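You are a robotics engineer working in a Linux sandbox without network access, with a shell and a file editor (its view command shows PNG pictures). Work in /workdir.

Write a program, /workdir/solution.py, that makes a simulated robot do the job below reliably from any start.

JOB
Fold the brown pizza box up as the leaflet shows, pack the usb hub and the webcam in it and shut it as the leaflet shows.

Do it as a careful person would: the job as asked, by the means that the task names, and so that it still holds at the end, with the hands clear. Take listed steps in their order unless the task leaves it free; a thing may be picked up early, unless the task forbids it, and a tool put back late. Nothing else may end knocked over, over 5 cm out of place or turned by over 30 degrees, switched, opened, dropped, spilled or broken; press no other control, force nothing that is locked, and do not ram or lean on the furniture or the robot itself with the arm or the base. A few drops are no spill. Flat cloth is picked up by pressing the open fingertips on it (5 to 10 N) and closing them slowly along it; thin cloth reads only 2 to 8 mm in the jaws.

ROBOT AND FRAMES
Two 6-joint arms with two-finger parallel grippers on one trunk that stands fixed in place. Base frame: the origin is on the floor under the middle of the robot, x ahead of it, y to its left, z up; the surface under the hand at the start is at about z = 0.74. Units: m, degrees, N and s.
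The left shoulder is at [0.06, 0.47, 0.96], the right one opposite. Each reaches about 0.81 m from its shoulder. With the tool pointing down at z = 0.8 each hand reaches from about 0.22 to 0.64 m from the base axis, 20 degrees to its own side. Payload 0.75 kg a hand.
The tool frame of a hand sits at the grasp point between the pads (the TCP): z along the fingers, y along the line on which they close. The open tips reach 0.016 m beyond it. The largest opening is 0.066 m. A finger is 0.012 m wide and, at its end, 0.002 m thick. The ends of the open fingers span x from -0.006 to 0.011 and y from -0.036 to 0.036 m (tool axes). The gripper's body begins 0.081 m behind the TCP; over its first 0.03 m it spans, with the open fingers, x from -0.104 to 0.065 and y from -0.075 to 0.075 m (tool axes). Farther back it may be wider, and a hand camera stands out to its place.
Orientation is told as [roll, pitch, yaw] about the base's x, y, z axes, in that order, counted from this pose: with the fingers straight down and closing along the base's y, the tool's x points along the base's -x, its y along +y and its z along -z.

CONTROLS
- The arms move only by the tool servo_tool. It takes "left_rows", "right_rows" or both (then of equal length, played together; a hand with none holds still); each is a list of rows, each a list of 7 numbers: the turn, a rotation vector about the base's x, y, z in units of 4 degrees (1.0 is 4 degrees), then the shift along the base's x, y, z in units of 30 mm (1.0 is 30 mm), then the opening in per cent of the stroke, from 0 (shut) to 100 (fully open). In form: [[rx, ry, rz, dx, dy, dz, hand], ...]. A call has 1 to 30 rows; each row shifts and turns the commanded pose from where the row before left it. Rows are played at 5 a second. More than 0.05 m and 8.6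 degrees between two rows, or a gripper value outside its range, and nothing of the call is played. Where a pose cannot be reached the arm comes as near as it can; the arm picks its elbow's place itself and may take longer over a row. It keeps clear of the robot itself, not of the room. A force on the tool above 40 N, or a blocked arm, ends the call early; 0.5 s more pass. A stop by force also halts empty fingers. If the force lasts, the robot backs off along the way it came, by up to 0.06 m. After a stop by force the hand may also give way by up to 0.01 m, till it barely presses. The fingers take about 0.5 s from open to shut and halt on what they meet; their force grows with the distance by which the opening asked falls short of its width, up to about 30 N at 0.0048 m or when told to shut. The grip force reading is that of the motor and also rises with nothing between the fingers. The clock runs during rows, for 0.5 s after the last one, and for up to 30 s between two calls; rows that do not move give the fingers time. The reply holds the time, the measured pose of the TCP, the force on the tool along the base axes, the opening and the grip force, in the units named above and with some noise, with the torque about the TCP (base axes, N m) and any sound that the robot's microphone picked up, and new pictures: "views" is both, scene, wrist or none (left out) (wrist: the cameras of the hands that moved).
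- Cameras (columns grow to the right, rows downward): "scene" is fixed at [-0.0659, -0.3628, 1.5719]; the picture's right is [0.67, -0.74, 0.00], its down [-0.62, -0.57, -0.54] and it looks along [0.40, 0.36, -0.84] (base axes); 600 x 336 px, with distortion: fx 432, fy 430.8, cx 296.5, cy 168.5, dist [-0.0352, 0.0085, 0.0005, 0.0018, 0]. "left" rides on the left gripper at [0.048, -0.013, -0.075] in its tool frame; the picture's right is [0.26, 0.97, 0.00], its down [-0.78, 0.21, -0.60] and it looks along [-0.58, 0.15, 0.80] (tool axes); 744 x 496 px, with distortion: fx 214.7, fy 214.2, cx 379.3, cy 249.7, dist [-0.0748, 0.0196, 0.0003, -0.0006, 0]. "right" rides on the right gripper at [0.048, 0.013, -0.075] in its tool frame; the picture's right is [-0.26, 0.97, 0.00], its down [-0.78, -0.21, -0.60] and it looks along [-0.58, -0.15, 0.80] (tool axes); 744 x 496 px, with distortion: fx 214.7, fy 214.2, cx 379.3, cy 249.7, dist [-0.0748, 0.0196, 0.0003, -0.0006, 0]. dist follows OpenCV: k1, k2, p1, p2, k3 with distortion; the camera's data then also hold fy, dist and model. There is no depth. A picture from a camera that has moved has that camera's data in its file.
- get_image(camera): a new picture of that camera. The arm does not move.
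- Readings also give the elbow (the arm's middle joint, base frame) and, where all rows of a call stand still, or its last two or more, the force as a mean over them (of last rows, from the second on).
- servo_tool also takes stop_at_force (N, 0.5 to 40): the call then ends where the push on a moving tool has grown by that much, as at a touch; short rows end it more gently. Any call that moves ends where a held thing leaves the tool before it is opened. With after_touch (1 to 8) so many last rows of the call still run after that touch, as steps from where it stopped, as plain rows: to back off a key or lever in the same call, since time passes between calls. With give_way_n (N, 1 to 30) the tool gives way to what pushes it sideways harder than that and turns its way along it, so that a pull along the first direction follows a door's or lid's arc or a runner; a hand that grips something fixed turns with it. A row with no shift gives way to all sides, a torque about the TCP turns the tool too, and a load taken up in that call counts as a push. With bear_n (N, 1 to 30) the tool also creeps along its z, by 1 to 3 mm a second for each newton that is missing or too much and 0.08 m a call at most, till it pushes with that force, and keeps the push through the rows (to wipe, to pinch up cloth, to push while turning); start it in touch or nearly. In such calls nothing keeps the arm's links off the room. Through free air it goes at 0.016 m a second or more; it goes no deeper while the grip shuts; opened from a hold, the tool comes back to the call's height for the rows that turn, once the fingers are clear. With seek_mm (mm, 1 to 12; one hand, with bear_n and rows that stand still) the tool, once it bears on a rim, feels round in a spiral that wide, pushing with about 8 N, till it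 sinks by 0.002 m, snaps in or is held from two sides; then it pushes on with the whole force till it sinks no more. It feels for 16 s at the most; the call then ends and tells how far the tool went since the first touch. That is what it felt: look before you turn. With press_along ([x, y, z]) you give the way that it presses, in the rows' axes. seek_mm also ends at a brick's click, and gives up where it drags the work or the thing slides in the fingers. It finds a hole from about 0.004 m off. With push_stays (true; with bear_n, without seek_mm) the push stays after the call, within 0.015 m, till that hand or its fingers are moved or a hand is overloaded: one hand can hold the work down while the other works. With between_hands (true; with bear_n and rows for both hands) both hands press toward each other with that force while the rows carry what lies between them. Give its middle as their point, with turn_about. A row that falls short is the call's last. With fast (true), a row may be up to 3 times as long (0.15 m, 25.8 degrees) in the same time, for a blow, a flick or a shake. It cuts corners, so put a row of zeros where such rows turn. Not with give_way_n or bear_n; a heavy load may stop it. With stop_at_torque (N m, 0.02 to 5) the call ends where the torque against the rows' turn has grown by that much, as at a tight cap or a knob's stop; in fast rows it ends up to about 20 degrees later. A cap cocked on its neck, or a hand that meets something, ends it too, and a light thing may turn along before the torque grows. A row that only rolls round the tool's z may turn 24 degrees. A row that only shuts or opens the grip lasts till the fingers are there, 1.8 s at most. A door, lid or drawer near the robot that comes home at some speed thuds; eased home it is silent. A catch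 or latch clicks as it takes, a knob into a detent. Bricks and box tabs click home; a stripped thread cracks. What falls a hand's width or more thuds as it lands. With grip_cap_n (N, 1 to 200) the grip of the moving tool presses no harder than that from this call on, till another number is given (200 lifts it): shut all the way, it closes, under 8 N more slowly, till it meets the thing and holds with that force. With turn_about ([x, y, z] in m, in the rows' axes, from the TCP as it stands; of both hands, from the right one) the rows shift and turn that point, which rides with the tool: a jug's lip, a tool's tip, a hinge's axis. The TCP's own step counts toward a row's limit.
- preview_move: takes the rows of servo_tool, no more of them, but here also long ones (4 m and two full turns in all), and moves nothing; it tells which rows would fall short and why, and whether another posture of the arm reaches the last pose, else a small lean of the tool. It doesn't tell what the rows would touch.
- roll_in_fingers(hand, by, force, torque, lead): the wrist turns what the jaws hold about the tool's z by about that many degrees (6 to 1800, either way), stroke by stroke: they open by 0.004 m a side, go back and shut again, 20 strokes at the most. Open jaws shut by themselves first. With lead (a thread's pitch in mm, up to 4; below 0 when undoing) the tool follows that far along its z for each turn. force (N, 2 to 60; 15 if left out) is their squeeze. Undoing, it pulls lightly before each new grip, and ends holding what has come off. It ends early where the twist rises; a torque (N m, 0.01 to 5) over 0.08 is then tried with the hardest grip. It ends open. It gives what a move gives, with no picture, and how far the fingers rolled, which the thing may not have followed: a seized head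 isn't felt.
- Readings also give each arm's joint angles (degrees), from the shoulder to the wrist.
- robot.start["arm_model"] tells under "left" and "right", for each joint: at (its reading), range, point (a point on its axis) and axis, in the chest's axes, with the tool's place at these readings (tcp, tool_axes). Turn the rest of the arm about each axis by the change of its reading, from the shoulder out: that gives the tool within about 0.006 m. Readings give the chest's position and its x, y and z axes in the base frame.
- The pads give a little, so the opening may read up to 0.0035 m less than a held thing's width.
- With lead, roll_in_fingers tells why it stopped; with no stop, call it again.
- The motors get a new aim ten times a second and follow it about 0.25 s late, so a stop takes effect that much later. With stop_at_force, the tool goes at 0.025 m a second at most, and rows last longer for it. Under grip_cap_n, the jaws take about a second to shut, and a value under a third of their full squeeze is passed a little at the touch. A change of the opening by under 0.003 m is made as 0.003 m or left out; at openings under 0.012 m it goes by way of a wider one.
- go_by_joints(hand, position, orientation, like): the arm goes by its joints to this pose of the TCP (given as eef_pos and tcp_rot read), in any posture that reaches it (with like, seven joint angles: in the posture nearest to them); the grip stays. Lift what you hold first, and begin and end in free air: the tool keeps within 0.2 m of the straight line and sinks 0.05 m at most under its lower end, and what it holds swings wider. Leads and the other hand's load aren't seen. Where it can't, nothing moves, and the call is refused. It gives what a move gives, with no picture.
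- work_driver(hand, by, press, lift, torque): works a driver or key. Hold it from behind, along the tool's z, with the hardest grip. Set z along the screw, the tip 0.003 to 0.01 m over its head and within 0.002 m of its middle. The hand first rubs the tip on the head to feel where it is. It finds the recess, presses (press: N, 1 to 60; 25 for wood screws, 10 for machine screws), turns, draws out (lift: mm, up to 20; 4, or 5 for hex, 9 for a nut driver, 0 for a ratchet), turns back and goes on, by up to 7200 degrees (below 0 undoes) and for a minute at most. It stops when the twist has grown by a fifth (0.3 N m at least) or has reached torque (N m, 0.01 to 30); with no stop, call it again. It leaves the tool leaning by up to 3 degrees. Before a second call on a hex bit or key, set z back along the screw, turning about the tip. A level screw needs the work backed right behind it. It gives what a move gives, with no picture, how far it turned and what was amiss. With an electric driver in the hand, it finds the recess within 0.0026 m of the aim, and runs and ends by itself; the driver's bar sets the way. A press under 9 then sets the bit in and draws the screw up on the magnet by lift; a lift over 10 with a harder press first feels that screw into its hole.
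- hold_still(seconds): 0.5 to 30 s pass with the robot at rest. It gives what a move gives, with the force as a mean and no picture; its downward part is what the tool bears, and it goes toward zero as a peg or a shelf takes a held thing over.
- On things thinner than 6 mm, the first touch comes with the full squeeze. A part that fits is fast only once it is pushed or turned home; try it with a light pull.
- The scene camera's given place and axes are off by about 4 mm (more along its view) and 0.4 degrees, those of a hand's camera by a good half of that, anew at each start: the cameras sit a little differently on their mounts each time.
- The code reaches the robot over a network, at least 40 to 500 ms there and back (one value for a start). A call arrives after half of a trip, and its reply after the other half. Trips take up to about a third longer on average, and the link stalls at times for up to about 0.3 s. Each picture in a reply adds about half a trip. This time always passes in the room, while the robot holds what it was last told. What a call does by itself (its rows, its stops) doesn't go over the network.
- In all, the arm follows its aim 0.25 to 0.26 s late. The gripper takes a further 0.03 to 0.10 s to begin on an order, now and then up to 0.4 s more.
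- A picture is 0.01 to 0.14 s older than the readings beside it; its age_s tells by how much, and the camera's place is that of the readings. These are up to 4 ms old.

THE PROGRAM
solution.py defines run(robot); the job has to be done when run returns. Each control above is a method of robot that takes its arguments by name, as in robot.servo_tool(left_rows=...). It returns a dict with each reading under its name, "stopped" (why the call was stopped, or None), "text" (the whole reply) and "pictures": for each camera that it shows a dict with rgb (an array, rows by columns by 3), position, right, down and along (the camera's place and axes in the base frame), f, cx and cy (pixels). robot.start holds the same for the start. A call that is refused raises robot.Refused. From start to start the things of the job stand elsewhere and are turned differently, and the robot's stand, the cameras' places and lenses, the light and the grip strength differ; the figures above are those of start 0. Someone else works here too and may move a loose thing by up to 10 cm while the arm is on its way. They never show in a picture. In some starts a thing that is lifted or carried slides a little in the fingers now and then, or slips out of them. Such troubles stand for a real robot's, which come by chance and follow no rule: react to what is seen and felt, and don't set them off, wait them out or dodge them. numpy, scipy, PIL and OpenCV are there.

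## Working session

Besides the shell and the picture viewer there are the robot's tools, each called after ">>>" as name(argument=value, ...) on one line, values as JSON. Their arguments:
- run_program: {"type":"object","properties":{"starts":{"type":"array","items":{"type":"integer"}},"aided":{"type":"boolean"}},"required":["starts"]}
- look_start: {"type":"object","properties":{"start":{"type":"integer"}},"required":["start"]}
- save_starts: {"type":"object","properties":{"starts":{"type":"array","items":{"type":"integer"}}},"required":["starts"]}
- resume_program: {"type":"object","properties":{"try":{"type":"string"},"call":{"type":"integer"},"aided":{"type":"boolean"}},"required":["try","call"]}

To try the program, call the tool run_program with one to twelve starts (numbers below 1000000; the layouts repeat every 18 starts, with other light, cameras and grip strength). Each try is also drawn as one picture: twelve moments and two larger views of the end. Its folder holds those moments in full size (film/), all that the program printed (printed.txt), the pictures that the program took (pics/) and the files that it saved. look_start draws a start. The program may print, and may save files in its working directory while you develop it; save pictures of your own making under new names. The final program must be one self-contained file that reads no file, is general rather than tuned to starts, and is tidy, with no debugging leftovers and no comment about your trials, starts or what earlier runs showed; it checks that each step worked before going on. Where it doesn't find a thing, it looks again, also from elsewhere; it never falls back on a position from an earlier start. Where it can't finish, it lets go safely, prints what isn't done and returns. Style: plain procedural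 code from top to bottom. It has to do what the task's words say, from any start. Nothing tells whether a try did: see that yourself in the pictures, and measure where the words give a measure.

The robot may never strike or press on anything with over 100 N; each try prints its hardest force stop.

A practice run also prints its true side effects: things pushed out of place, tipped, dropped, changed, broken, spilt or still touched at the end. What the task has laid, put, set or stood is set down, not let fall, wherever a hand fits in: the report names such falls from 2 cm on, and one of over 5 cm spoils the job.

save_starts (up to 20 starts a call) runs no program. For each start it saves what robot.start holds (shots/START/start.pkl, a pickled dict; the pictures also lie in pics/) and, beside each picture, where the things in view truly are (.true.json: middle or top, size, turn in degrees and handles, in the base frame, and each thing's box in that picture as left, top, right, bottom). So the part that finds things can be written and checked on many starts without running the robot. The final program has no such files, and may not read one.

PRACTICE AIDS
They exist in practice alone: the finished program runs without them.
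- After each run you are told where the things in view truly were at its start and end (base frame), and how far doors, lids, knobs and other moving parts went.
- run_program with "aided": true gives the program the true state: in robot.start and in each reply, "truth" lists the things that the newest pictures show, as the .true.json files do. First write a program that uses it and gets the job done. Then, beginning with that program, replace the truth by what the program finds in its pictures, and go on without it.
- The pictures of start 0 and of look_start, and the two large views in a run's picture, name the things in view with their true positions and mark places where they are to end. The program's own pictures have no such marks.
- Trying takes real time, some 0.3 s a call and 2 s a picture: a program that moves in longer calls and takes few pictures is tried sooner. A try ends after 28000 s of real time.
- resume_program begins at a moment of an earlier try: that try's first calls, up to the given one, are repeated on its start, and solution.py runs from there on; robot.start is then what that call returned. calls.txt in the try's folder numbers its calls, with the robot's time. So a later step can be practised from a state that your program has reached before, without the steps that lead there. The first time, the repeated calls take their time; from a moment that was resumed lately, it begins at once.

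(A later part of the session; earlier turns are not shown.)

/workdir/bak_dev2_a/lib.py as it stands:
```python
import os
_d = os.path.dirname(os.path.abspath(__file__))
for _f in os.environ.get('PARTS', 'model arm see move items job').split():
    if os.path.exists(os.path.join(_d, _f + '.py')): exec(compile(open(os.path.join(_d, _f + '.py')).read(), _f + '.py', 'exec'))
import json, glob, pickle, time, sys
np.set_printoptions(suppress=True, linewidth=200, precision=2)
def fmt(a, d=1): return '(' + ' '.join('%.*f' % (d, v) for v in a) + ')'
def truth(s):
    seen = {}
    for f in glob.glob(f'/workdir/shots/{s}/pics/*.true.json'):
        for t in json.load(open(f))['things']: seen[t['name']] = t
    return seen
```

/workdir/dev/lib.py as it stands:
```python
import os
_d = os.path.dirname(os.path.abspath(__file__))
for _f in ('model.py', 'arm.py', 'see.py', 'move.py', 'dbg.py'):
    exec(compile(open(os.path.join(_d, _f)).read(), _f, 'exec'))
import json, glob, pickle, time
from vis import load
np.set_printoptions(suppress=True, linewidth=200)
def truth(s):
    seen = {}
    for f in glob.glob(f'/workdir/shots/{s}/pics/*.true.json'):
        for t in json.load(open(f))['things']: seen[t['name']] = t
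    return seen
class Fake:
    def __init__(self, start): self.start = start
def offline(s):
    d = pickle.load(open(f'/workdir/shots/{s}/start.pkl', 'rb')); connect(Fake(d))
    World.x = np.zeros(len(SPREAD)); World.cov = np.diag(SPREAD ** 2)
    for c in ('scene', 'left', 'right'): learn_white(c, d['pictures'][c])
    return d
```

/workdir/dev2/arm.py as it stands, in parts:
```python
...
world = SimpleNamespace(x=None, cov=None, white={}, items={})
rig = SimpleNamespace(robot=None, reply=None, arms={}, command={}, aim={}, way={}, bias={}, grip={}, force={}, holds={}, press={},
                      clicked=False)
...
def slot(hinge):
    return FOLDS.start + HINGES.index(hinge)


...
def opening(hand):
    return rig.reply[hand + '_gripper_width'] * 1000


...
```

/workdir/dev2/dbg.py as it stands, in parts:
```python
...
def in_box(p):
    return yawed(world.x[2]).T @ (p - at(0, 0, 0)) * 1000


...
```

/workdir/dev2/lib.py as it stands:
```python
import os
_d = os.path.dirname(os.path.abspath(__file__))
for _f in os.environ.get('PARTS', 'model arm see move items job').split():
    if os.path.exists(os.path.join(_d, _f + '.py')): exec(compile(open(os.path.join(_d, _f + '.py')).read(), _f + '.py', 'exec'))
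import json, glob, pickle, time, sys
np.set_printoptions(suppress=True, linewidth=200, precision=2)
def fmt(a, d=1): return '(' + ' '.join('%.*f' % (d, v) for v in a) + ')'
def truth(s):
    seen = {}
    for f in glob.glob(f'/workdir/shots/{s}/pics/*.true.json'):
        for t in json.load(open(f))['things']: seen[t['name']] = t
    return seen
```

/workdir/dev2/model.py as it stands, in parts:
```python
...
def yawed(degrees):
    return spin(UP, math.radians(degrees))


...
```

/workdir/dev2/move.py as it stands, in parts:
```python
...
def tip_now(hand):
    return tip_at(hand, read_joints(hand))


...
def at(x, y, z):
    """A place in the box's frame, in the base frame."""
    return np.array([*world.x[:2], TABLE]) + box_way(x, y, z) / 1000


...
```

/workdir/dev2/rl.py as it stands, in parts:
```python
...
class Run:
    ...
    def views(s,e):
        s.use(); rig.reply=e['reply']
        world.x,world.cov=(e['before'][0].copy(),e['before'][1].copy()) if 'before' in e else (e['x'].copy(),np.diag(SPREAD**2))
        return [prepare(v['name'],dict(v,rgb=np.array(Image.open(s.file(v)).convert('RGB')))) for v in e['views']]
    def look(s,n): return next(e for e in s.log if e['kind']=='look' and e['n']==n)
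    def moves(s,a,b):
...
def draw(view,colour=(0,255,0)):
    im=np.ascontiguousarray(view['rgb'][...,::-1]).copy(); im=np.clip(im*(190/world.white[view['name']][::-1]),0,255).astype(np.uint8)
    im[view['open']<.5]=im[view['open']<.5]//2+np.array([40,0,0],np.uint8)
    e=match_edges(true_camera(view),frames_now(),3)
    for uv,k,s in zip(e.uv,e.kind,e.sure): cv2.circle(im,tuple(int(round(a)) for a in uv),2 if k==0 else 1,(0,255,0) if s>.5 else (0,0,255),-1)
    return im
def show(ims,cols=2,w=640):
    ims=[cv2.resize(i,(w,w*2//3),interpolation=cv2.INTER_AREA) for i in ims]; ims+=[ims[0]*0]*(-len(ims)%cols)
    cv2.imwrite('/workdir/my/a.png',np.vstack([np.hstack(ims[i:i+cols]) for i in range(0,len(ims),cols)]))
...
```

>>> run_program(starts=[2,5,6,7,9,14], aided=true)

```text
start 2: the program ran to its end; ended at 790 s after 257 calls; force stops 2, the hardest at 50 N; side effects: none; picture: runs/069_start2/film.png
truly, at the start (base frame, m): brown pizza box middle [0.356, 0.144, 0.741], turned 30.0 degrees; usb hub middle [0.488, -0.127, 0.748], turned 148.0 degrees; brown pizza box inside top [0.355, 0.145, 0.743], turned 30.0 degrees; webcam middle [0.315, -0.104, 0.749], turned -5.0 degrees; brown pizza box right back ear middle [0.395, 0.29, 0.741], turned to 0.0 degrees (shut 90.0, open 0.0); brown pizza box right side middle [0.449, 0.197, 0.741], turned to -0.0 degrees (shut 90.0, open 0.0); brown pizza box back wall middle [0.302, 0.237, 0.741], turned to -0.0 degrees (shut 90.0, open 0.0); brown pizza box right lid wing middle [0.334, 0.376, 0.741], turned to 0.0 degrees (shut 90.0, open 0.0); brown pizza box right front ear middle [0.502, 0.104, 0.741], turned to -0.0 degrees (shut 90.0, open 0.0); memory module middle [0.388,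 -0.298, 0.769], turned -90.0 degrees; brown pizza box lid middle [0.252, 0.325, 0.741], turned to -0.0 degrees (shut 90.0, open 0.0); wireless card middle [0.325, -0.32, 0.77], turned -90.0 degrees; brown pizza box left front ear middle [0.316, -0.003, 0.741], turned to -0.0 degrees (shut 90.0, open 0.0); brown pizza box front wall middle [0.409, 0.051, 0.741], turned to -0.0 degrees (shut 90.0, open 0.0); memory module middle [0.388, -0.342, 0.769], turned -90.0 degrees; brown pizza box left back ear middle [0.21, 0.183, 0.741], turned to 0.0 degrees (shut 90.0, open 0.0)
truly, at the end (base frame, m): brown pizza box middle [0.352, 0.135, 0.741], turned 6.0 degrees; usb hub middle [0.524, -0.135, 0.748], turned -180.0 degrees; brown pizza box inside top [0.351, 0.136, 0.743], turned 6.0 degrees; webcam middle [0.308, -0.169, 0.749], turned 0.0 degrees; brown pizza box inner wall middle [0.366, 0.01, 0.783], turned to 90.3 degrees (shut 90.0, open 0.0); brown pizza box left front ear middle [0.303, 0.048, 0.772], turned to 85.0 degrees (shut 90.0, open 0.0); brown pizza box right front ear middle [0.414, 0.061, 0.768], turned to 85.7 degrees (shut 90.0, open 0.0); brown pizza box wall top middle [0.367, 0.002, 0.758], turned to 7.1 degrees (shut 90.0, open 0.0); brown pizza box front wall middle [0.364, 0.029, 0.749], turned to 17.5 degrees (shut 90.0, open 0.0); brown pizza box left side middle [0.266, 0.125, 0.767], turned to 79.2 degrees (shut 90.0, open 0.0); brown pizza box right side middle [0.434, 0.144, 0.767], turned to 87.9 degrees (shut 90.0, open 0.0); brown pizza box left back ear middle [0.246, 0.229, 0.765], turned to -15.7 degrees (shut 90.0, open 0.0); brown pizza box back wall middle [0.34, 0.241, 0.741], turned to 0.0 degrees (shut 90.0, open 0.0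); brown pizza box right back ear middle [0.428, 0.25, 0.767], turned to -12.5 degrees (shut 90.0, open 0.0); brown pizza box lid middle [0.328, 0.343, 0.741], turned to -0.0 degrees (shut 90.0, open 0.0); brown pizza box left lid wing middle [0.232, 0.335, 0.742], turned to 0.5 degrees (shut 90.0, open 0.0)
truly, parts that move: brown pizza box right back ear turns from 90 (shut) to 0 (open) degrees: 0 at the start, -31.3 to 0.1 on the way, -12.5 at the end; brown pizza box right side turns from 90 (shut) to 0 (open) degrees: -0 at the start, -0 to 147.5 on the way, 87.9 at the end; brown pizza box back wall turns from 90 (shut) to 0 (open) degrees: -0 at the start, -0.4 to 7.8 on the way, 0 at the end; brown pizza box right lid wing turns from 90 (shut) to 0 (open) degrees: 0 at the start, 0 to 0.5 on the way, 0.1 at the end; brown pizza box right front ear turns from 90 (shut) to 0 (open) degrees: -0 at the start, -31.4 to 156.9 on the way, 85.7 at the end; brown pizza box lid turns from 90 (shut) to 0 (open) degrees: -0 at the start, -0.3 to 6.3 on the way, -0 at the end; brown pizza box left front ear turns from 90 (shut) to 0 (open) degrees: -0 at the start, -32.9 to 155.5 on the way, 85 at the end; brown pizza box front wall turns from 90 (shut) to 0 (open) degrees: -0 at the start, -0.2 to 90.6 on the way, 17.5 at the end
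0 survey #0-4 
1 make_room #4-28 
2 raise_sid #28-96 side+ 89/87 side- 88/88 pries 4
3 tuck_fron #96-109 fear+ 89/86 fear- 85/85
 ! #143 L54 roll_front front 41 T52; top 82 T34; inner 32 T70
 ? #159 L55 front/roll_front r share 0.11/76
 ? #160 L57 front/roll_front rs share 0.64/247 searched
 ! #160 L57 roll_front front 63 T51; top 6 T22; inner 35 T86; box (351 95 -1) TRUE (353 98 765 -2 12)
!! #162 TROUBLE a move was cut short: stopped in row 2 (right hand): the force on the tool passed its limit at 40 N  @ persist/fold_front/roll_front/approach/go_free/go/play
 ! #171 L58  inner 85 T70
!! #189 TROUBLE a move was cut short: stopped in row 9 (left hand): the force on the tool passed its limit at 50 N ( @ persist/fold_front/roll_front/leave_wall/go_free/go/play
 ! #217 L64 roll_front front 38 T59; top 85 T13; inner 35 T47
 ? #232 L65 front/roll_front r share 0.27/73
 ? #233 L66 front/roll_front rs share 0.30/230
 ? #233 L67 front/roll_front rs share 0.78/209 searched
 ! #233 L67 roll_front front 46 T52; top 21 T2
 ? #234 L68 front_ears/slide l share 0.15/41
 ? #235 L70 front_ears/slide sl share 0.76/190 searched
 ! #235 L70 slide side- 88 T75~
 ! #237 L72 slide box (355 108 -4) TRUE (359 120 741 -2 0)
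 ! #238 L73 slide box (355 108 -5) TRUE (359 120 741 -2 0)
 ? #251 L74 front/roll_front r share 0.09/66
 ? #252 L75 front/roll_front rs share 0.21/242
 ? #252 L76 front/roll_front rs share 0.87/200 searched
 ! #252 L76 roll_front top 42 T7; inner 59 T90
!! #252 TROUBLE the blank is not under the fingers @ persist/fold_front/tuck_front_ears/hold_down
Stopped, because the blank is not under the fingers. Not done: fold the front wall; tuck the back ears in; raise the lid; pack the usb hub and the webcam; fold the wings and the flap; shut the lid.
cpu 177 of 195

start 5: the program ran to its end; ended at 917 s after 253 calls; force stops 0; side effects: none; picture: runs/069_start5/film.png
truly, at the start (base frame, m): brown pizza box middle [0.435, 0.238, 0.741], turned -20.0 degrees; usb hub middle [0.498, -0.037, 0.748], turned -140.0 degrees; brown pizza box inside top [0.436, 0.24, 0.743], turned -20.0 degrees; webcam middle [0.294, -0.046, 0.749], turned -152.0 degrees; brown pizza box inner wall middle [0.38, 0.083, 0.741], turned to -0.0 degrees (shut 90.0, open 0.0); brown pizza box wall top middle [0.389, 0.11, 0.741], turned to -0.0 degrees (shut 90.0, open 0.0); brown pizza box front wall middle [0.399, 0.137, 0.741], turned to -0.0 degrees (shut 90.0, open 0.0); brown pizza box right front ear middle [0.5, 0.101, 0.741], turned to -0.0 degrees (shut 90.0, open 0.0); brown pizza box left front ear middle [0.298, 0.173, 0.741], turned to -0.0 degrees (shut 90.0, open 0.0); memory module middle [0.388, -0.248, 0.769], turned -90.0 degrees; brown pizza box left back ear middle [0.371, 0.375, 0.741], turned to 0.0 degrees (shut 90.0, open 0.0); wireless card middle [0.325, -0.27, 0.77], turned -90.0 degrees; brown pizza box left side middle [0.334, 0.274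, 0.741], turned to -0.0 degrees (shut 90.0, open 0.0); brown pizza box back wall middle [0.471, 0.339, 0.741], turned to -0.0 degrees (shut 90.0, open 0.0); hard disk middle [0.505, -0.248, 0.789], turned -90.0 degrees; memory module middle [0.388, -0.292, 0.769], turned -90.0 degrees
truly, at the end (base frame, m): brown pizza box inside top [0.356, 0.055, 0.743], turned -1.0 degrees; wireless card middle [0.325, -0.27, 0.77], turned -90.0 degrees; memory module middle [0.388, -0.248, 0.769], turned -90.0 degrees; memory module middle [0.388, -0.292, 0.769], turned -90.0 degrees; slotted holder middle [0.438, -0.27, 0.754], turned -90.0 degrees; hard disk middle [0.505, -0.248, 0.789], turned -90.0 degrees; hard disk middle [0.505, -0.292, 0.789], turned -90.0 degrees; heat sink middle [0.317, -0.39, 0.753], turned -90.0 degrees; brown pizza box wall top middle [0.354, -0.025, 0.793], turned to 82.0 degrees (shut 90.0, open 0.0); brown pizza box front wall middle [0.354, -0.029, 0.767], turned to 89.5 degrees (shut 90.0, open 0.0); brown pizza box left front ear middle [0.302, -0.024, 0.767], turned to 89.6 degrees (shut 90.0, open 0.0); brown pizza box inner wall middle [0.355, -0.021, 0.768], turned to 97.2 degrees (shut 90.0, open 0.0); brown pizza box lid flap middle [0.355, -0.017, 0.77], turned to 86.7 degrees (shut 90.0, open 0.0); cooling fan middle [0.315, -0.462, 0.746], turned -90.0 degrees; brown pizza box lid middle [0.356, 0.06, 0.792], turned to 93.1 degrees (shut 90.0, open 0.0); server case middle [0.48, -0.47, 0.757], turned -90.0 degrees
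truly, parts that move: brown pizza box inner wall turns from 90 (shut) to 0 (open) degrees: -0 at the start, -0 to 108.7 on the way, 97.2 at the end; brown pizza box wall top turns from 90 (shut) to 0 (open) degrees: -0 at the start, -0 to 97.3 on the way, 82 at the end; brown pizza box front wall turns from 90 (shut) to 0 (open) degrees: -0 at the start, -0.3 to 90.5 on the way, 89.5 at the end; brown pizza box right front ear turns from 90 (shut) to 0 (open) degrees: -0 at the start, -24.4 to 153.4 on the way, 89.6 at the end; brown pizza box left front ear turns from 90 (shut) to 0 (open) degrees: -0 at the start, -45 to 161.4 on the way, 89.6 at the end; brown pizza box left back ear turns from 90 (shut) to 0 (open) degrees: 0 at the start, -45 to 161.6 on the way, 89.4 at the end; brown pizza box left side turns from 90 (shut) to 0 (open) degrees: -0 at the start, -0 to 150.8 on the way, 89.7 at the end; brown pizza box back wall turns from 90 (shut) to 0 (open) degrees: -0 at the start, -0.1 to 90.5 on the way, 87.6 at the end
0 survey #0-4 
1 make_room #4-29 
2 raise_sid #29-88 side+ 88/86 side- 89/90 pries 3
3 tuck_fron #88-101 fear+ 85/84 fear- 89/89
 ! #120 L46 roll_front top 99 T80
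4 fold_fron #101-121 front 90/90 inner 98/99 pries 1
5 tuck_back #121-137 bear+ 87/88 bear- 87/89
6 raise_lid #137-173 back 38/5 lid -1/-0 pries 4
7 pack #173-192 
 ? #195 L73 d/tip_lid/aim_at l share 0.15/47
 ? #196 L75 d/tip_lid/aim_at sl share 0.80/240 searched
 ! #209 L79 pinch_over flap 16 T-3~
 ! #218 L84 pinch_over wing- 83 T93
 ! #235 L92 pinch_over flap 52 T62
8 fold_wing #192-235 back 29/29 lid 29/28 wing+ 94/92 wing- 91/93 flap 52/62
 ! #241 L94 tuck_flap flap 49 T62
9 shut_lid #235-252 back 85/88 lid 91/93 flap 90/87
The box is folded, packed and shut.
cpu 142 of 168

start 6: the program ran to its end; ended at 910 s after 240 calls; force stops 0; side effects: none; picture: runs/069_start6/film.png
truly, at the start (base frame, m): brown pizza box middle [0.241, 0.088, 0.741], turned 1.0 degrees; usb hub middle [0.447, -0.237, 0.748], turned 4.0 degrees; brown pizza box inside top [0.241, 0.09, 0.743], turned 1.0 degrees; webcam middle [0.288, -0.167, 0.749], turned -172.0 degrees; brown pizza box right side middle [0.348, 0.091, 0.741], turned to -0.0 degrees (shut 90.0, open 0.0); brown pizza box right front ear middle [0.351, -0.017, 0.741], turned to -0.0 degrees (shut 90.0, open 0.0); brown pizza box right back ear middle [0.346, 0.197, 0.741], turned to 0.0 degrees (shut 90.0, open 0.0); brown pizza box front wall middle [0.244, -0.019, 0.741], turned to -0.0 degrees (shut 90.0, open 0.0); brown pizza box back wall middle [0.239, 0.195, 0.741], turned to -0.0 degrees (shut 90.0, open 0.0); hard disk middle [0.405, -0.348, 0.789], turned -90.0 degrees; brown pizza box wall top middle [0.244, -0.048, 0.741], turned to -0.0 degrees (shut 90.0, open 0.0); brown pizza box inner wall middle [0.245, -0.076, 0.741], turned to -0.0 degrees (shut 90.0, open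 0.0); memory module middle [0.288, -0.348, 0.769], turned -90.0 degrees; hard disk middle [0.405, -0.392, 0.789], turned -90.0 degrees; leaflet middle [0.623, 0.042, 0.873], turned -88.0 degrees; brown pizza box right lid wing middle [0.333, 0.303, 0.741], turned to 0.0 degrees (shut 90.0, open 0.0)
truly, at the end (base frame, m): brown pizza box inside top [0.353, 0.049, 0.743], turned 2.0 degrees; hard disk middle [0.405, -0.348, 0.789], turned -90.0 degrees; memory module middle [0.288, -0.348, 0.769], turned -90.0 degrees; hard disk middle [0.405, -0.392, 0.789], turned -90.0 degrees; memory module middle [0.288, -0.392, 0.769], turned -90.0 degrees; wireless card middle [0.225, -0.37, 0.77], turned -90.0 degrees; slotted holder middle [0.337, -0.37, 0.754], turned -90.0 degrees; brown pizza box wall top middle [0.355, -0.031, 0.793], turned to 82.1 degrees (shut 90.0, open 0.0); brown pizza box front wall middle [0.356, -0.035, 0.767], turned to 89.5 degrees (shut 90.0, open 0.0); brown pizza box lid flap middle [0.355, -0.023, 0.773], turned to 87.8 degrees (shut 90.0, open 0.0); brown pizza box inner wall middle [0.355, -0.027, 0.768], turned to 97.0 degrees (shut 90.0, open 0.0); heat sink middle [0.217, -0.49, 0.753], turned -90.0 degrees; brown pizza box lid middle [0.352, 0.054, 0.793], turned to 91.8 degrees (shut 90.0, open 0.0); brown pizza box left lid wing middle [0.276, 0.048, 0.774], turned to 91.7 degrees (shut 90.0, open 0.0); brown pizza box left side middle [0.271, 0.044, 0.767], turned to 89.6 degrees (shut 90.0, open 0.0); brown pizza box right side middle [0.434, 0.05, 0.767], turned to 89.6 degrees (shut 90.0, open 0.0)
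truly, parts that move: brown pizza box right side turns from 90 (shut) to 0 (open) degrees: -0 at the start, -0 to 147.7 on the way, 89.6 at the end; brown pizza box right front ear turns from 90 (shut) to 0 (open) degrees: -0 at the start, -32 to 158.4 on the way, 89.6 at the end; brown pizza box right back ear turns from 90 (shut) to 0 (open) degrees: 0 at the start, -31.9 to 162.4 on the way, 89.4 at the end; brown pizza box front wall turns from 90 (shut) to 0 (open) degrees: -0 at the start, -0.3 to 90.5 on the way, 89.5 at the end; brown pizza box back wall turns from 90 (shut) to 0 (open) degrees: -0 at the start, -0.1 to 90.6 on the way, 87.4 at the end; brown pizza box wall top turns from 90 (shut) to 0 (open) degrees: -0 at the start, -0.3 to 97.4 on the way, 82.1 at the end; brown pizza box inner wall turns from 90 (shut) to 0 (open) degrees: -0 at the start, -0 to 109.8 on the way, 97 at the end; brown pizza box right lid wing turns from 90 (shut) to 0 (open) degrees: 0 at the start, -0.9 to 145.4 on the way, 87.9 at the end
0 survey #0-4 
1 make_room #4-17 
2 raise_sid #17-71 side+ 89/87 side- 88/88 pries 3
 ! #75 L32 slide side+ 88 T76~
3 tuck_fron #71-84 fear+ 87/87 fear- 87/87
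4 fold_fron #84-117 front 90/90 inner 98/99 pries 2
5 tuck_back #117-133 bear+ 89/89 bear- 87/88
6 raise_lid #133-151 back 36/6 lid 3/2 pries 1
7 pack #151-170 
 ? #173 L70 d/tip_lid/aim_at l share 0.25/51
 ? #174 L72 d/tip_lid/aim_at sl share 0.81/268 searched
 ! #205 L85 pinch_over wing- 81 T92
 ! #214 L89 pinch_over wing- 82 T92
8 fold_wing #170-222 back 21/23 lid 34/31 wing+ 88/87 wing- 83/92 flap 59/63
9 shut_lid #222-239 back 85/87 lid 91/92 flap 93/88
The box is folded, packed and shut.
cpu 155 of 179

start 7: the program ran to its end; ended at 1341 s after 315 calls; force stops 2, the hardest at 40 N; side effects: none; picture: runs/069_start7/film.png
truly, at the start (base frame, m): brown pizza box middle [0.31, 0.145, 0.741], turned 29.0 degrees; usb hub middle [0.27, -0.124, 0.748], turned -162.0 degrees; brown pizza box inside top [0.309, 0.147, 0.743], turned 29.0 degrees; webcam middle [0.385, -0.093, 0.749], turned -155.0 degrees; memory module middle [0.338, -0.298, 0.769], turned -90.0 degrees; brown pizza box right side middle [0.404, 0.197, 0.741], turned to -0.0 degrees (shut 90.0, open 0.0); brown pizza box right back ear middle [0.352, 0.291, 0.741], turned to 0.0 degrees (shut 90.0, open 0.0); brown pizza box left front ear middle [0.269, -0.001, 0.741], turned to -0.0 degrees (shut 90.0, open 0.0); brown pizza box inner wall middle [0.39, 0.001, 0.741], turned to -0.0 degrees (shut 90.0, open 0.0); hard disk middle [0.455, -0.298, 0.789], turned -90.0 degrees; brown pizza box back wall middle [0.258, 0.239, 0.741], turned to -0.0 degrees (shut 90.0, open 0.0); brown pizza box wall top middle [0.376, 0.026, 0.741], turned to -0.0 degrees (shut 90.0, open 0.0); wireless card middle [0.275, -0.32, 0.77], turned -90.0 degrees; memory module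 middle [0.338, -0.342, 0.769], turned -90.0 degrees; brown pizza box front wall middle [0.362, 0.052, 0.741], turned to -0.0 degrees (shut 90.0, open 0.0); slotted holder middle [0.387, -0.32, 0.754], turned -90.0 degrees
truly, at the end (base frame, m): brown pizza box inside top [0.368, 0.054, 0.743], turned -3.0 degrees; memory module middle [0.338, -0.298, 0.769], turned -90.0 degrees; hard disk middle [0.455, -0.298, 0.789], turned -90.0 degrees; memory module middle [0.338, -0.342, 0.769], turned -90.0 degrees; wireless card middle [0.275, -0.32, 0.77], turned -90.0 degrees; hard disk middle [0.455, -0.342, 0.789], turned -90.0 degrees; slotted holder middle [0.387, -0.32, 0.754], turned -90.0 degrees; brown pizza box wall top middle [0.365, -0.026, 0.793], turned to 82.6 degrees (shut 90.0, open 0.0); heat sink middle [0.267, -0.44, 0.753], turned -90.0 degrees; brown pizza box front wall middle [0.365, -0.029, 0.767], turned to 89.5 degrees (shut 90.0, open 0.0); brown pizza box left front ear middle [0.313, -0.024, 0.767], turned to 89.6 degrees (shut 90.0, open 0.0); brown pizza box inner wall middle [0.365, -0.022, 0.768], turned to 96.9 degrees (shut 90.0, open 0.0); brown pizza box lid flap middle [0.365, -0.018, 0.765], turned to 84.6 degrees (shut 90.0, open 0.0); cooling fan middle [0.265, -0.512, 0.746], turned -90.0 degrees; server case middle [0.43, -0.52, 0.757], turned -90.0 degrees; brown pizza box lid middle [0.369, 0.059, 0.789], turned to 94.8 degrees (shut 90.0, open 0.0)
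truly, parts that move: brown pizza box right side turns from 90 (shut) to 0 (open) degrees: -0 at the start, -0 to 145.9 on the way, 89.7 at the end; brown pizza box right back ear turns from 90 (shut) to 0 (open) degrees: 0 at the start, -27 to 157.7 on the way, 89.5 at the end; brown pizza box left front ear turns from 90 (shut) to 0 (open) degrees: -0 at the start, -46.8 to 153.3 on the way, 89.6 at the end; brown pizza box inner wall turns from 90 (shut) to 0 (open) degrees: -0 at the start, -0 to 108.2 on the way, 96.9 at the end; brown pizza box back wall turns from 90 (shut) to 0 (open) degrees: -0 at the start, -0.2 to 90.5 on the way, 87.7 at the end; brown pizza box wall top turns from 90 (shut) to 0 (open) degrees: -0 at the start, -0.1 to 97.3 on the way, 82.6 at the end; brown pizza box front wall turns from 90 (shut) to 0 (open) degrees: -0 at the start, -0.2 to 90.6 on the way, 89.5 at the end; brown pizza box right lid wing turns from 90 (shut) to 0 (open) degrees: 0 at the start, 0 to 154 on the way, 91.3 at the end
0 survey #0-4 
1 make_room #4-28 
!! #35 TROUBLE a move was cut short: stopped in row 8 (left hand): the force on the tool passed its limit at 40 N ( @ persist/raise_sides/place_blank/go_both/play
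 ! #46 L15 aim_at side- 16 T0~
!! #52 TROUBLE a move was cut short: stopped in row 4 (left hand): the force on the tool passed its limit at 40 N ( @ persist/raise_sides/place_blank/go_both/play
2 raise_sid #28-121 side+ 88/86 side- 89/90 pries 3
3 tuck_fron #121-134 fear+ 87/88 fear- 84/84
4 fold_fron #134-154 front 90/90 inner 98/98 pries 1
5 tuck_back #154-170 bear+ 87/87 bear- 90/90
6 raise_lid #170-188 back 35/4 lid 8/8 pries 1
7 pack #188-207 
 ! #232 L93 pinch_over wing- 79 T92
 ! #241 L97 pinch_over wing- 83 T92
 ! #250 L101 pinch_over wing- 79 T92
!! #250 TROUBLE a wing does not stay folded @ persist/fold_wings_and_flap
 ! #260 L102  flap 14 T0; wing- 70 T92
 ! #271 L109 pinch_over wing- 77 T92
 ! #280 L113 pinch_over wing- 84 T92
8 fold_wing #207-297 back 35/35 lid 28/28 wing+ 93/92 wing- 89/92 flap 60/58
 ! #303 L123 tuck_flap flap 64 T46
 ! #308 L124 tuck_flap flap 90 T84
9 shut_lid #297-314 back 84/88 lid 91/95 flap 90/85
The box is folded, packed and shut.
cpu 253 of 285

start 9: the program ran to its end; ended at 1105 s after 292 calls; force stops 4, the hardest at 42 N; side effects: kit flap is still touched; picture: runs/069_start9/film.png
truly, at the start (base frame, m): brown pizza box middle [0.425, 0.123, 0.741], turned 15.0 degrees; usb hub middle [0.604, -0.237, 0.748], turned -11.0 degrees; brown pizza box inside top [0.425, 0.125, 0.743], turned 15.0 degrees; webcam middle [0.383, -0.26, 0.749], turned 84.0 degrees; memory module middle [0.438, -0.348, 0.769], turned -90.0 degrees; wireless card middle [0.375, -0.37, 0.77], turned -90.0 degrees; brown pizza box left side middle [0.322, 0.095, 0.741], turned to -0.0 degrees (shut 90.0, open 0.0); memory module middle [0.438, -0.392, 0.769], turned -90.0 degrees; brown pizza box left back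 ear middle [0.294, 0.198, 0.741], turned to 0.0 degrees (shut 90.0, open 0.0); hard disk middle [0.555, -0.348, 0.789], turned -90.0 degrees; brown pizza box left front ear middle [0.35, -0.009, 0.741], turned to -0.0 degrees (shut 90.0, open 0.0); slotted holder middle [0.487, -0.37, 0.754], turned -90.0 degrees; hard disk middle [0.555, -0.392, 0.789], turned -90.0 degrees; brown pizza box inner wall middle [0.468, -0.036, 0.741], turned to -0.0 degrees (shut 90.0, open 0.0); brown pizza box back wall middle [0.397, 0.227, 0.741], turned to -0.0 degrees (shut 90.0, open 0.0); brown pizza box wall top middle [0.461, -0.008, 0.741], turned to -0.0 degrees (shut 90.0, open 0.0)
truly, at the end (base frame, m): brown pizza box middle [0.369, 0.042, 0.741], turned 0.0 degrees; usb hub middle [0.393, 0.039, 0.751], turned 90.0 degrees; brown pizza box inside top [0.369, 0.044, 0.743], turned 0.0 degrees; webcam middle [0.341, 0.037, 0.752], turned 90.0 degrees; brown pizza box lid flap middle [0.37, 0.17, 0.942], turned to 55.0 degrees (shut 90.0, open 0.0); brown pizza box lid middle [0.37, 0.173, 0.852], turned to 37.8 degrees (shut 90.0, open 0.0); brown pizza box left lid wing middle [0.291, 0.155, 0.858], turned to 86.0 degrees (shut 90.0, open 0.0); brown pizza box right lid wing middle [0.447, 0.154, 0.858], turned to 89.6 degrees (shut 90.0, open 0.0); brown pizza box wall top middle [0.369, -0.036, 0.793], turned to 82.3 degrees (shut 90.0, open 0.0); brown pizza box front wall middle [0.369, -0.039, 0.767], turned to 89.5 degrees (shut 90.0, open 0.0); brown pizza box inner wall middle [0.369, -0.032, 0.768], turned to 96.9 degrees (shut 90.0, open 0.0); brown pizza box back wall middle [0.37, 0.143, 0.759], turned to 43.1 degrees (shut 90.0, open 0.0); brown pizza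 box left back ear middle [0.316, 0.121, 0.767], turned to 90.3 degrees (shut 90.0, open 0.0); brown pizza box right back ear middle [0.423, 0.122, 0.767], turned to 86.6 degrees (shut 90.0, open 0.0); brown pizza box right side middle [0.451, 0.042, 0.767], turned to 89.1 degrees (shut 90.0, open 0.0); brown pizza box left side middle [0.287, 0.043, 0.767], turned to 89.3 degrees (shut 90.0, open 0.0)
truly, parts that move: brown pizza box left side turns from 90 (shut) to 0 (open) degrees: -0 at the start, -0 to 146.8 on the way, 89.3 at the end; brown pizza box left back ear turns from 90 (shut) to 0 (open) degrees: 0 at the start, -27.9 to 163.9 on the way, 90.3 at the end; brown pizza box left front ear turns from 90 (shut) to 0 (open) degrees: -0 at the start, -28 to 157.8 on the way, 90 at the end; brown pizza box inner wall turns from 90 (shut) to 0 (open) degrees: -0 at the start, -0 to 108.6 on the way, 96.9 at the end; brown pizza box back wall turns from 90 (shut) to 0 (open) degrees: -0 at the start, -0.4 to 90.5 on the way, 43.1 at the end; brown pizza box wall top turns from 90 (shut) to 0 (open) degrees: -0 at the start, -0 to 97.3 on the way, 82.3 at the end; brown pizza box front wall turns from 90 (shut) to 0 (open) degrees: -0 at the start, -0.3 to 90.6 on the way, 89.5 at the end; brown pizza box right front ear turns from 90 (shut) to 0 (open) degrees: -0 at the start, -40.6 to 157.9 on the way, 90.3 at the end
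0 survey #0-4 
1 make_room #4-6 
 ? #9 L7 lace_blank/slide l share 0.19/108
 ? #10 L8 lace_blank/slide ls share 0.22/258
 ? #10 L9 lace_blank/slide ls share 0.83/243 searched
 ! #11 L10 slide box (333 92 20) TRUE (346 97 742 24 0)
2 raise_sid #6-61 side+ 89/89 side- 88/88 pries 2
3 tuck_fron #61-74 fear+ 87/87 fear- 86/86
!! #79 TROUBLE a move was cut short: stopped in row 2 (left hand): the force on the tool passed its limit at 40 N ( @ persist/fold_front/start_fold/pry/go/play
 ! #126 L52 roll_front top 93 T80
4 fold_fron #74-127 front 90/90 inner 98/99 pries 3
5 tuck_back #127-143 bear+ 87/87 bear- 90/90
6 raise_lid #143-161 back 37/5 lid 0/2 pries 1
7 pack #161-180 
 ? #183 L76 d/tip_lid/aim_at l share 0.08/53
 ? #184 L78 d/tip_lid/aim_at ls share 0.58/220 searched
!! #189 TROUBLE the left hand cannot reach [0.492 0.191 0.951] @ persist/fold_wings_and_flap/pinch_over/aim_at/approach/go_free/go/line
 ! #199 L80  lid 24 T32; wing+ 11 T0
 ! #202 L85 pinch_over lid 19 T32
 ! #209 L86 pinch_over flap 16 T-2~
 ! #218 L91 pinch_over wing- 83 T95
 ! #220 L93 pinch_over lid 24 T32
 ! #227 L95 pinch_over wing- 81 T95
 ! #229 L97 pinch_over lid 22 T30
 ! #236 L99 pinch_over wing- 82 T96
 ! #237 L101 pinch_over back 56 T36; lid -2 T25
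 ! #244 L103 pinch_over flap 72 T55
8 fold_wing #180-244 back 39/16 lid 0/31 wing+ 97/92 wing- 82/95 flap 72/55
 ? #246 L104 d/tip_lid/aim_at l share 0.27/75
 ? #247 L106 d/tip_lid/aim_at ls share 0.50/243 searched
!! #249 TROUBLE a move was cut short: stopped in row 17 (left hand): the force on the tool passed its limit at 42 N  @ persist/shut_lid/tip_lid/go/play
 ! #259 L107  lid 40 T30; flap 25 T55
!! #265 TROUBLE a move was cut short: stopped in row 22 (left hand): the force on the tool passed its limit at 40 N  @ persist/shut_lid/tip_lid/go/play
 ! #275 L112  back 75 T29; lid -16 T32; flap -5 T55
 ? #283 L119 d/tip_lid/aim_at l share 0.03/98
 ? #284 L120 d/tip_lid/aim_at ls share 0.30/257
 ? #284 L121 d/tip_lid/aim_at ls share 0.37/246 searched
!! #286 TROUBLE a move was cut short: stopped in row 15 (left hand): the force on the tool passed its limit at 41 N  @ persist/shut_lid/tip_lid/go/play
Stopped, because a move was cut short: stopped in row 15 (left hand): the force on the tool passed its limit at 41 N (the readings are from after the stop); the commanded pose is now the measured one. Not done: shut the lid.
cpu 231 of 257

start 14: the program ran to its end; ended at 1055 s after 297 calls; force stops 0; side effects: none; picture: runs/069_start14/film.png
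truly, at the start (base frame, m): brown pizza box middle [0.44, 0.017, 0.741], turned 12.0 degrees; usb hub middle [0.568, -0.232, 0.748], turned -82.0 degrees; brown pizza box inside top [0.44, 0.019, 0.743], turned 12.0 degrees; webcam middle [0.344, -0.219, 0.749], turned 72.0 degrees; hard disk middle [0.505, -0.348, 0.789], turned -90.0 degrees; brown pizza box left side middle [0.336, -0.005, 0.741], turned to -0.0 degrees (shut 90.0, open 0.0); brown pizza box left back ear middle [0.313, 0.099, 0.741], turned to 0.0 degrees (shut 90.0, open 0.0); brown pizza box back wall middle [0.418, 0.122, 0.741], turned to -0.0 degrees (shut 90.0, open 0.0); memory module middle [0.388, -0.348, 0.769], turned -90.0 degrees; hard disk middle [0.505, -0.392, 0.789], turned -90.0 degrees; memory module middle [0.388, -0.392, 0.769], turned -90.0 degrees; slotted holder middle [0.437, -0.37, 0.754], turned -90.0 degrees; wireless card middle [0.325, -0.37, 0.77], turned -90.0 degrees; brown pizza box left front ear middle [0.358, -0.11, 0.741], turned to -0.0 degrees (shut 90.0, open 0.0); brown pizza box left lid wing middle [0.301, 0.205, 0.741], turned to 0.0 degrees (shut 90.0, open 0.0); brown pizza box front wall middle [0.463, -0.088, 0.741], turned to -0.0 degrees (shut 90.0, open 0.0)
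truly, at the end (base frame, m): brown pizza box inside top [0.361, 0.056, 0.743], turned 3.0 degrees; memory module middle [0.388, -0.348, 0.769], turned -90.0 degrees; wireless card middle [0.325, -0.37, 0.77], turned -90.0 degrees; memory module middle [0.388, -0.392, 0.769], turned -90.0 degrees; hard disk middle [0.505, -0.348, 0.789], turned -90.0 degrees; slotted holder middle [0.437, -0.37, 0.754], turned -90.0 degrees; brown pizza box wall top middle [0.365, -0.024, 0.793], turned to 80.6 degrees (shut 90.0, open 0.0); hard disk middle [0.505, -0.392, 0.789], turned -90.0 degrees; brown pizza box left front ear middle [0.313, -0.027, 0.767], turned to 89.6 degrees (shut 90.0, open 0.0); brown pizza box front wall middle [0.365, -0.028, 0.767], turned to 89.5 degrees (shut 90.0, open 0.0); brown pizza box inner wall middle [0.365, -0.021, 0.768], turned to 98.5 degrees (shut 90.0, open 0.0); brown pizza box lid flap middle [0.365, -0.016, 0.767], turned to 85.8 degrees (shut 90.0, open 0.0); heat sink middle [0.317, -0.49, 0.753], turned -90.0 degrees; brown pizza box lid middle [0.361, 0.061, 0.79], turned to 94.0 degrees (shut 90.0, open 0.0); brown pizza box left side middle [0.279, 0.05, 0.767], turned to 89.7 degrees (shut 90.0, open 0.0); brown pizza box left lid wing middle [0.285, 0.054, 0.771], turned to 92.5 degrees (shut 90.0, open 0.0)
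truly, parts that move: brown pizza box left side turns from 90 (shut) to 0 (open) degrees: -0 at the start, -0 to 147 on the way, 89.7 at the end; brown pizza box left back ear turns from 90 (shut) to 0 (open) degrees: 0 at the start, -28.7 to 166.3 on the way, 89.8 at the end; brown pizza box back wall turns from 90 (shut) to 0 (open) degrees: -0 at the start, -0.3 to 90.5 on the way, 87.7 at the end; brown pizza box left front ear turns from 90 (shut) to 0 (open) degrees: -0 at the start, -28.8 to 157.6 on the way, 89.6 at the end; brown pizza box left lid wing turns from 90 (shut) to 0 (open) degrees: 0 at the start, 0 to 155.1 on the way, 92.5 at the end; brown pizza box front wall turns from 90 (shut) to 0 (open) degrees: -0 at the start, -0.2 to 90.5 on the way, 89.5 at the end; brown pizza box wall top turns from 90 (shut) to 0 (open) degrees: -0 at the start, -0.8 to 96.1 on the way, 80.6 at the end; brown pizza box inner wall turns from 90 (shut) to 0 (open) degrees: -0 at the start, -0 to 110.2 on the way, 98.5 at the end
0 survey #0-4 
1 make_room #4-6 
 ? #9 L7 lace_blank/slide l share 0.17/107
 ? #10 L8 lace_blank/slide sl share 0.18/250
 ? #10 L9 lace_blank/slide sl share 0.89/234 searched
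 ? #11 L10 lace_blank/slide l share 0.39/96
 ? #12 L12 lace_blank/slide sl share 0.88/218 searched
2 raise_sid #6-75 side+ 90/88 side- 87/88 pries 3
3 tuck_fron #75-88 fear+ 87/86 fear- 86/86
4 fold_fron #88-131 front 90/90 inner 98/99 pries 3
5 tuck_back #131-147 bear+ 88/88 bear- 90/91
6 raise_lid #147-208 back 36/6 lid 1/-0 pries 8
7 pack #208-227 
 ? #230 L90 d/tip_lid/aim_at l share 0.18/51
 ? #231 L92 d/tip_lid/aim_at sl share 0.76/225 searched
 ! #244 L96 pinch_over flap 11 T-2~
 ! #253 L101 pinch_over wing- 82 T91
 ! #262 L105 pinch_over wing- 78 T93
 ! #271 L109 pinch_over wing- 82 T93
8 fold_wing #227-279 back 24/23 lid 29/28 wing+ 94/92 wing- 82/93 flap 63/64
9 shut_lid #279-296 back 86/88 lid 93/94 flap 90/86
The box is folded, packed and shut.
cpu 167 of 194
```

```bash
cd /workdir/dev2; python3 - <<'E'
import sys; sys.path.insert(0,'.')
from rl import *
for name in ('069_start2','069_start6','069_start14','069_start9'):
    R=Run(name); print(name)
    print([(e['call'],e['where'].split('/')[-1][:7],' '.join('%s %.0f/%.0f'%(h[:2],e['x'][slot(h)],e['truth'].get(h,np.nan)) for h in ('front','top','inner'))) for e in R.log if e['kind']=='look' and any(k in e['args'] for k in ('inner','front')) and not e['args']['searched']][:7])
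R=Run('069_start2'); c=[e['call'] for e in R.log if e['kind']=='move' and 'roll_front' in e['where']]; R.moves(c[0]+1,c[0]+13)
e=R.look(53); print(e['call'],e['truth'])
E
```

```text
069_start2
[(117, 'start_f', 'fr 0/-0 to -0/-0 in 5/7'), (120, 'raise_f', 'fr 3/-0 to -2/1 in 8/9'), (128, 'start_f', 'fr 2/-0 to -2/-0 in 11/12'), (131, 'raise_f', 'fr 43/44 to 7/1 in 10/15'), (143, 'roll_fr', 'fr 41/52 to 82/34 in 32/70'), (159, 'roll_fr', 'fr 39/50 to 40/23 in 28/87'), (160, 'roll_fr', 'fr 63/51 to 6/22 in 35/86')]
069_start6
[(93, 'start_f', 'fr 0/-0 to -0/0 in 5/4'), (96, 'raise_f', 'fr 1/0 to 0/-0 in 4/5'), (104, 'start_f', 'fr 0/-0 to 1/0 in 8/9'), (107, 'raise_f', 'fr 43/43 to 2/1 in 11/11'), (116, 'roll_fr', 'fr 89/90 to 80/80 in 98/99')]
069_start14
[(97, 'start_f', 'fr 0/-0 to -0/1 in 6/4'), (100, 'raise_f', 'fr 3/-0 to -2/1 in 3/4'), (109, 'start_f', 'fr 2/-0 to -2/-0 in 2/5'), (115, 'start_f', 'fr 2/-0 to -2/-0 in 9/10'), (118, 'raise_f', 'fr 42/42 to 6/1 in 9/12'), (130, 'roll_fr', 'fr 85/90 to 76/80 in 101/99')]
069_start9
[(89, '', 'fr 0/-0 to -0/0 in -0/0'), (99, 'start_f', 'fr 0/-0 to -0/0 in 2/6'), (105, 'start_f', 'fr 0/-0 to -0/0 in 2/7'), (111, 'start_f', 'fr 0/-0 to -0/0 in 6/8'), (114, 'raise_f', 'fr 41/41 to 3/1 in 10/11'), (126, 'roll_fr', 'fr 96/90 to 93/80 in 102/99')]
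#133 old_front/roll_front 407 r tip(8 -67 32) off(-2 -6 -9) rot(-0.7 0.3 0.1) F(-5 -8 4)/(0 0 -4) w56.6 
#134 old_front/roll_front 409 r tip(7 -68 21) off(-3 -4 -6) rot(-0.7 -0.3 -0.0) F(-6 -10 4)/(0 0 -3) w43.3 
#135 old_front/roll_front 410 r tip(6 -68 20) off(-4 4 5) rot(0.6 -0.8 0.5) F(7 16 4)/(0 0 -1) w25.8 
#136 roll_front/seat_tabs 412 r tip(6 -76 17) off(-3 2 6) rot(0.3 -0.5 0.5) F(3 8 2)/(0 0 0) w8.3 
#137 roll_front/seat_tabs 414 r tip(7 -77 17) off(-3 1 6) rot(0.3 -0.5 0.5) F(-4 12 5)/(-0 -10 0) w8.3 
#138 roll_front/seat_tabs 416 r tip(7 -77 17) off(-3 1 6) rot(0.6 -0.7 0.4) F(2 21 14)/(-0 -10 -10) w8.3 
#139 roll_front/seat_tabs 417 r tip(7 -79 17) off(-3 -1 6) rot(0.1 -0.5 0.6) F(-8 1 2)/(-0 -10 0) w8.3 
#140 roll_front/seat_tabs 419 r tip(7 -78 16) off(-3 -0 5) rot(0.0 -0.5 0.5) F(2 21 20)/(-0 -10 -15) w8.3 
#141 roll_front/seat_tabs 421 r tip(7 -79 16) off(-3 -1 5) rot(0.0 -0.6 0.5) F(-10 -2 2)/(-0 -10 0) w8.3 
#142 roll_front/seat_tabs 422 r tip(8 -79 15) off(-2 -1 4) rot(0.2 -0.6 0.5) F(2 21 27)/(-0 -10 -20) w8.3 
#143 oll_front/leave_wall 425 r tip(9 -82 82) off(-1 -4 -9) rot(-1.2 0.3 0.7) F(-0 1 -6)/(0 0 0) w33.2 
   L54 r 0.44/50 box(348 96 -1)(353 99 -1 0) front 41/52 top 82/34 inner 32/70
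#144 uck_front_ears/slide 432 l tip(-21 64 6) off(-1 1 1) rot(0.1 -0.2 -0.4) F(6 -5 9)/(0 0 -16) w53.9 
#145 old_front/roll_front 434 r tip(12 -112 90) off(2 3 7) rot(0.7 -0.1 -0.1) F(7 9 -3)/(0 0 0) w65.9 
131 {'box': (0.354, 0.102, 0.741, -1.0, 0), 'usb hub': (0.524, -0.135, 0.748, -180.0, 0), 'webcam': (0.308, -0.169, 0.749, 0.0, 0), 'back': 0.1, 'inner': 14.6, 'bear-': -16.1, 'side-': 86.1, 'top': 1.4, 'bear+': -14.5, 'side+': 85.2, 'front': 43.6, 'fear+': 85.9, 'lid': -0.1, 'fear-': 85.2, 'wing-': 0.1}
```

```bash
cd /workdir/dev2; cat > /tmp/t7.py <<'E'
import sys; sys.path.insert(0,'/workdir/dev2')
from rl import *
for name in sys.argv[1:]:
    R=Run(name); L=R.log
    ks=[i for i,e in enumerate(L) if e['kind']=='move' and e['where'].endswith('roll_front')]
    if not ks: continue
    k=ks[0]; t={}
    for e in L[:k]:
        if e['kind']=='look': t.update(e['truth'])
    o=name[:3]+name[9:]+' s %.0f %.0f e %.0f %.0f |'%tuple(t[h] for h in('side+','side-','fear+','fear-'))
    for e in L[k+3:k+12]:
        if e['kind']!='move' or 'leave' in e['where']: break
        rig.reply=e['reply']; world.x=e['x']; p=in_box(tip_now('right')[0]) if 0 else yawed(world.x[2]).T@(tip_now('right')[0]-at(0,0,0))*1000
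        o+=' %.0f,%.0f w%.1f g%.0f%s;'%(p[1],p[2],opening('right'),e['reply']['right_gripper_force'],' CLICK'*('click' in e['reply']['text']))
    print(o)
E
python3 /tmp/t7.py 066_start0 067_start3 067_start5 067_start9 069_start2 069_start5 069_start6 069_start7 069_start9 069_start14
python3 - <<'E'
import sys; sys.path.insert(0,'/workdir/dev2')
from rl import *
for name in ('069_start5','069_start14','069_start6'):
    R=Run(name); print(name,[(e['where'].split('/')[-1][:5],' '.join('%.0f/%.0f'%(e['x'][slot(h)],e['truth'].get(h,np.nan)) for h in (('flap',) if 'flap' in e['args'] else ('back','lid','flap')))) for e in R.log if e['kind']=='look' and 'raise_lid' in e['where'] and any(k in e['args'] for k in ('flap','lid'))])
E
```

```text
0660 s 83 84 e 87 86 | -72,16 w25.5 g1; -75,16 w13.9 g30; -78,14 w9.0 g8; -78,13 w9.0 g8 CLICK;
0673 s 85 87 e 84 87 | -71,14 w23.9 g3; -73,14 w17.6 g24; -74,14 w18.1 g8; -74,14 w17.8 g8;
0675 s 84 87 e 86 87 | -71,16 w25.9 g1; -77,16 w8.1 g33; -77,15 w8.9 g7; -78,15 w9.2 g8 CLICK;
0679 s 88 86 e 86 87 | -72,14 w26.0 g1; -77,12 w8.0 g33; -77,12 w8.8 g7; -79,11 w8.8 g7;
0692 s 85 86 e 86 85 | -68,20 w25.8 g7; -76,17 w8.3 g24; -77,17 w8.3 g24; -77,17 w8.3 g23; -79,17 w8.3 g24; -78,16 w8.3 g23; -79,16 w8.3 g23; -79,15 w8.3 g24;
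0695 s 85 87 e 84 89 | -70,14 w26.2 g1; -76,14 w8.1 g33; -77,14 w8.9 g7; -77,12 w9.2 g8 CLICK;
0696 s 86 84 e 87 88 | -72,15 w26.2 g2; -74,16 w17.3 g27; -78,16 w8.2 g28; -78,16 w8.8 g7; -78,14 w9.2 g7 CLICK;
0697 s 86 88 e 88 85 | -70,14 w25.6 g1; -76,14 w8.4 g30; -77,13 w9.2 g8; -81,6 w9.6 g6 CLICK;
0699 s 87 85 e 87 87 | -71,14 w24.0 g2; -77,13 w8.4 g22; -78,14 w8.4 g21; -78,13 w8.4 g22; -78,13 w8.4 g21; -78,13 w8.4 g22; -79,13 w8.4 g22; -79,13 w8.4 g22;
06914 s 84 86 e 86 86 | -70,14 w25.7 g2; -77,14 w8.3 g28; -77,13 w8.9 g7; -79,9 w9.6 g7; -81,8 w9.2 g6; -83,2 w9.6 g7; -84,5 w9.2 g5; -85,2 w9.2 g6 CLICK;
069_start5 [('start', '2/8'), ('start', '2/11'), ('start', '-1/14'), ('start', '8/16'), ('lift_', '7/5 -2/-2 13/18'), ('lift_', '38/nan -1/-0 15/18')]
069_start14 [('start', '-4/0'), ('start', '-1/0'), ('start', '-4/0'), ('start', '-1/0'), ('start', '-4/0'), ('start', '-7/0'), ('start', '3/8'), ('start', '6/10'), ('lift_', '5/6 0/-2 8/12'), ('lift_', '36/nan 1/-0 9/12')]
069_start6 [('start', '5/8'), ('lift_', '4/6 3/-0 8/11'), ('lift_', '36/nan 3/2 9/11')]
```

```bash
cd /workdir/dev2; python3 - <<'E'
import sys; sys.path.insert(0,'/workdir/dev2')
from rl import *
R=Run('069_start14'); ls=[e for e in R.log if e['kind']=='look' and 'raise_lid' in e['where'] and 'flap' in e['args']]
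R.moves(ls[0]['call']-4,ls[0]['call']); R.moves(ls[6]['call']-4,ls[6]['call']-1)
ims=[]
e=ls[1]; vs=R.views(e); world.x=e['x']; ims+=[draw(v) for v in vs]
R=Run('069_start5'); ls=[e for e in R.log if e['kind']=='look' and 'raise_lid' in e['where'] and 'flap' in e['args']]
R.moves(ls[0]['call']-4,ls[0]['call'])
e=ls[2]; vs=R.views(e); world.x=e['x']; ims+=[draw(v) for v in vs]; print(e['n'])
show(ims,2,744)
E
```

```text
#150 e_lid/start_fold/pry 482 l tip(-1 311 2) off(-1 0 0) rot(0.1 -0.0 0.1) F(-7 3 26)/(0 0 -12) w66.0 
#151 e_lid/start_fold/pry 484 l tip(-1 314 1) off(-1 11 -0) rot(0.4 0.5 1.2) F(-9 10 25)/(0 0 -11) w48.5 
#152 e_lid/start_fold/pry 485 l tip(-0 309 2) off(-0 6 -0) rot(0.3 0.4 0.8) F(-8 6 25)/(0 0 -11) w38.9 
#153 e_lid/start_fold/pry 488 l tip(0 306 10) off(0 8 -1) rot(0.8 0.1 -0.3) F(-9 8 25)/(0 0 -11) w35.6 
#154 e_lid/start_fold/pry 492 l tip(4 375 55) off(4 -1 0) rot(0.0 -0.1 -0.0) F(8 -1 -2)/(0 0 0) w66.0 
   L73 l 1.00/20 box(356 51 0)(362 49 0 0) flap -4/0 fear+ 84/91 fear- 84/91
#186 e_lid/start_fold/pry 569 l tip(1 311 2) off(1 0 1) rot(-0.1 -0.1 -0.0) F(-4 4 25)/(0 0 -12) w66.0 
#187 e_lid/start_fold/pry 570 l tip(2 313 2) off(2 10 -0) rot(0.1 0.1 0.6) F(-8 9 22)/(0 0 -11) w48.5 
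#188 e_lid/start_fold/pry 572 l tip(2 308 2) off(2 6 0) rot(0.0 0.2 0.5) F(-5 7 22)/(0 0 -11) w39.9 
#189 e_lid/start_fold/pry 574 l tip(2 306 12) off(2 7 1) rot(0.5 -0.3 0.9) F(-9 9 24)/(0 0 -11) w39.9 
#140 e_lid/start_fold/pry 455 l tip(1 311 2) off(1 0 0) rot(0.1 0.1 -0.1) F(-3 3 24)/(0 0 -12) w65.9 
#141 e_lid/start_fold/pry 456 l tip(1 313 1) off(1 10 -0) rot(0.3 0.4 0.5) F(-7 9 22)/(0 0 -11) w48.6 
#142 e_lid/start_fold/pry 458 l tip(1 309 1) off(1 6 -0) rot(0.2 0.3 0.6) F(-4 7 20)/(0 0 -11) w41.0 
#143 e_lid/start_fold/pry 461 l tip(1 306 12) off(1 7 1) rot(1.0 0.2 0.8) F(-4 6 19)/(0 0 -11) w40.2 
#144 e_lid/start_fold/pry 465 l tip(2 377 57) off(2 1 2) rot(0.1 -0.1 -0.1) F(7 -0 -2)/(0 0 0) w65.9 
   L60 l 0.99/18 box(357 44 -0)(352 48 0 0) flap 2/8 fear+ 84/90
62
```

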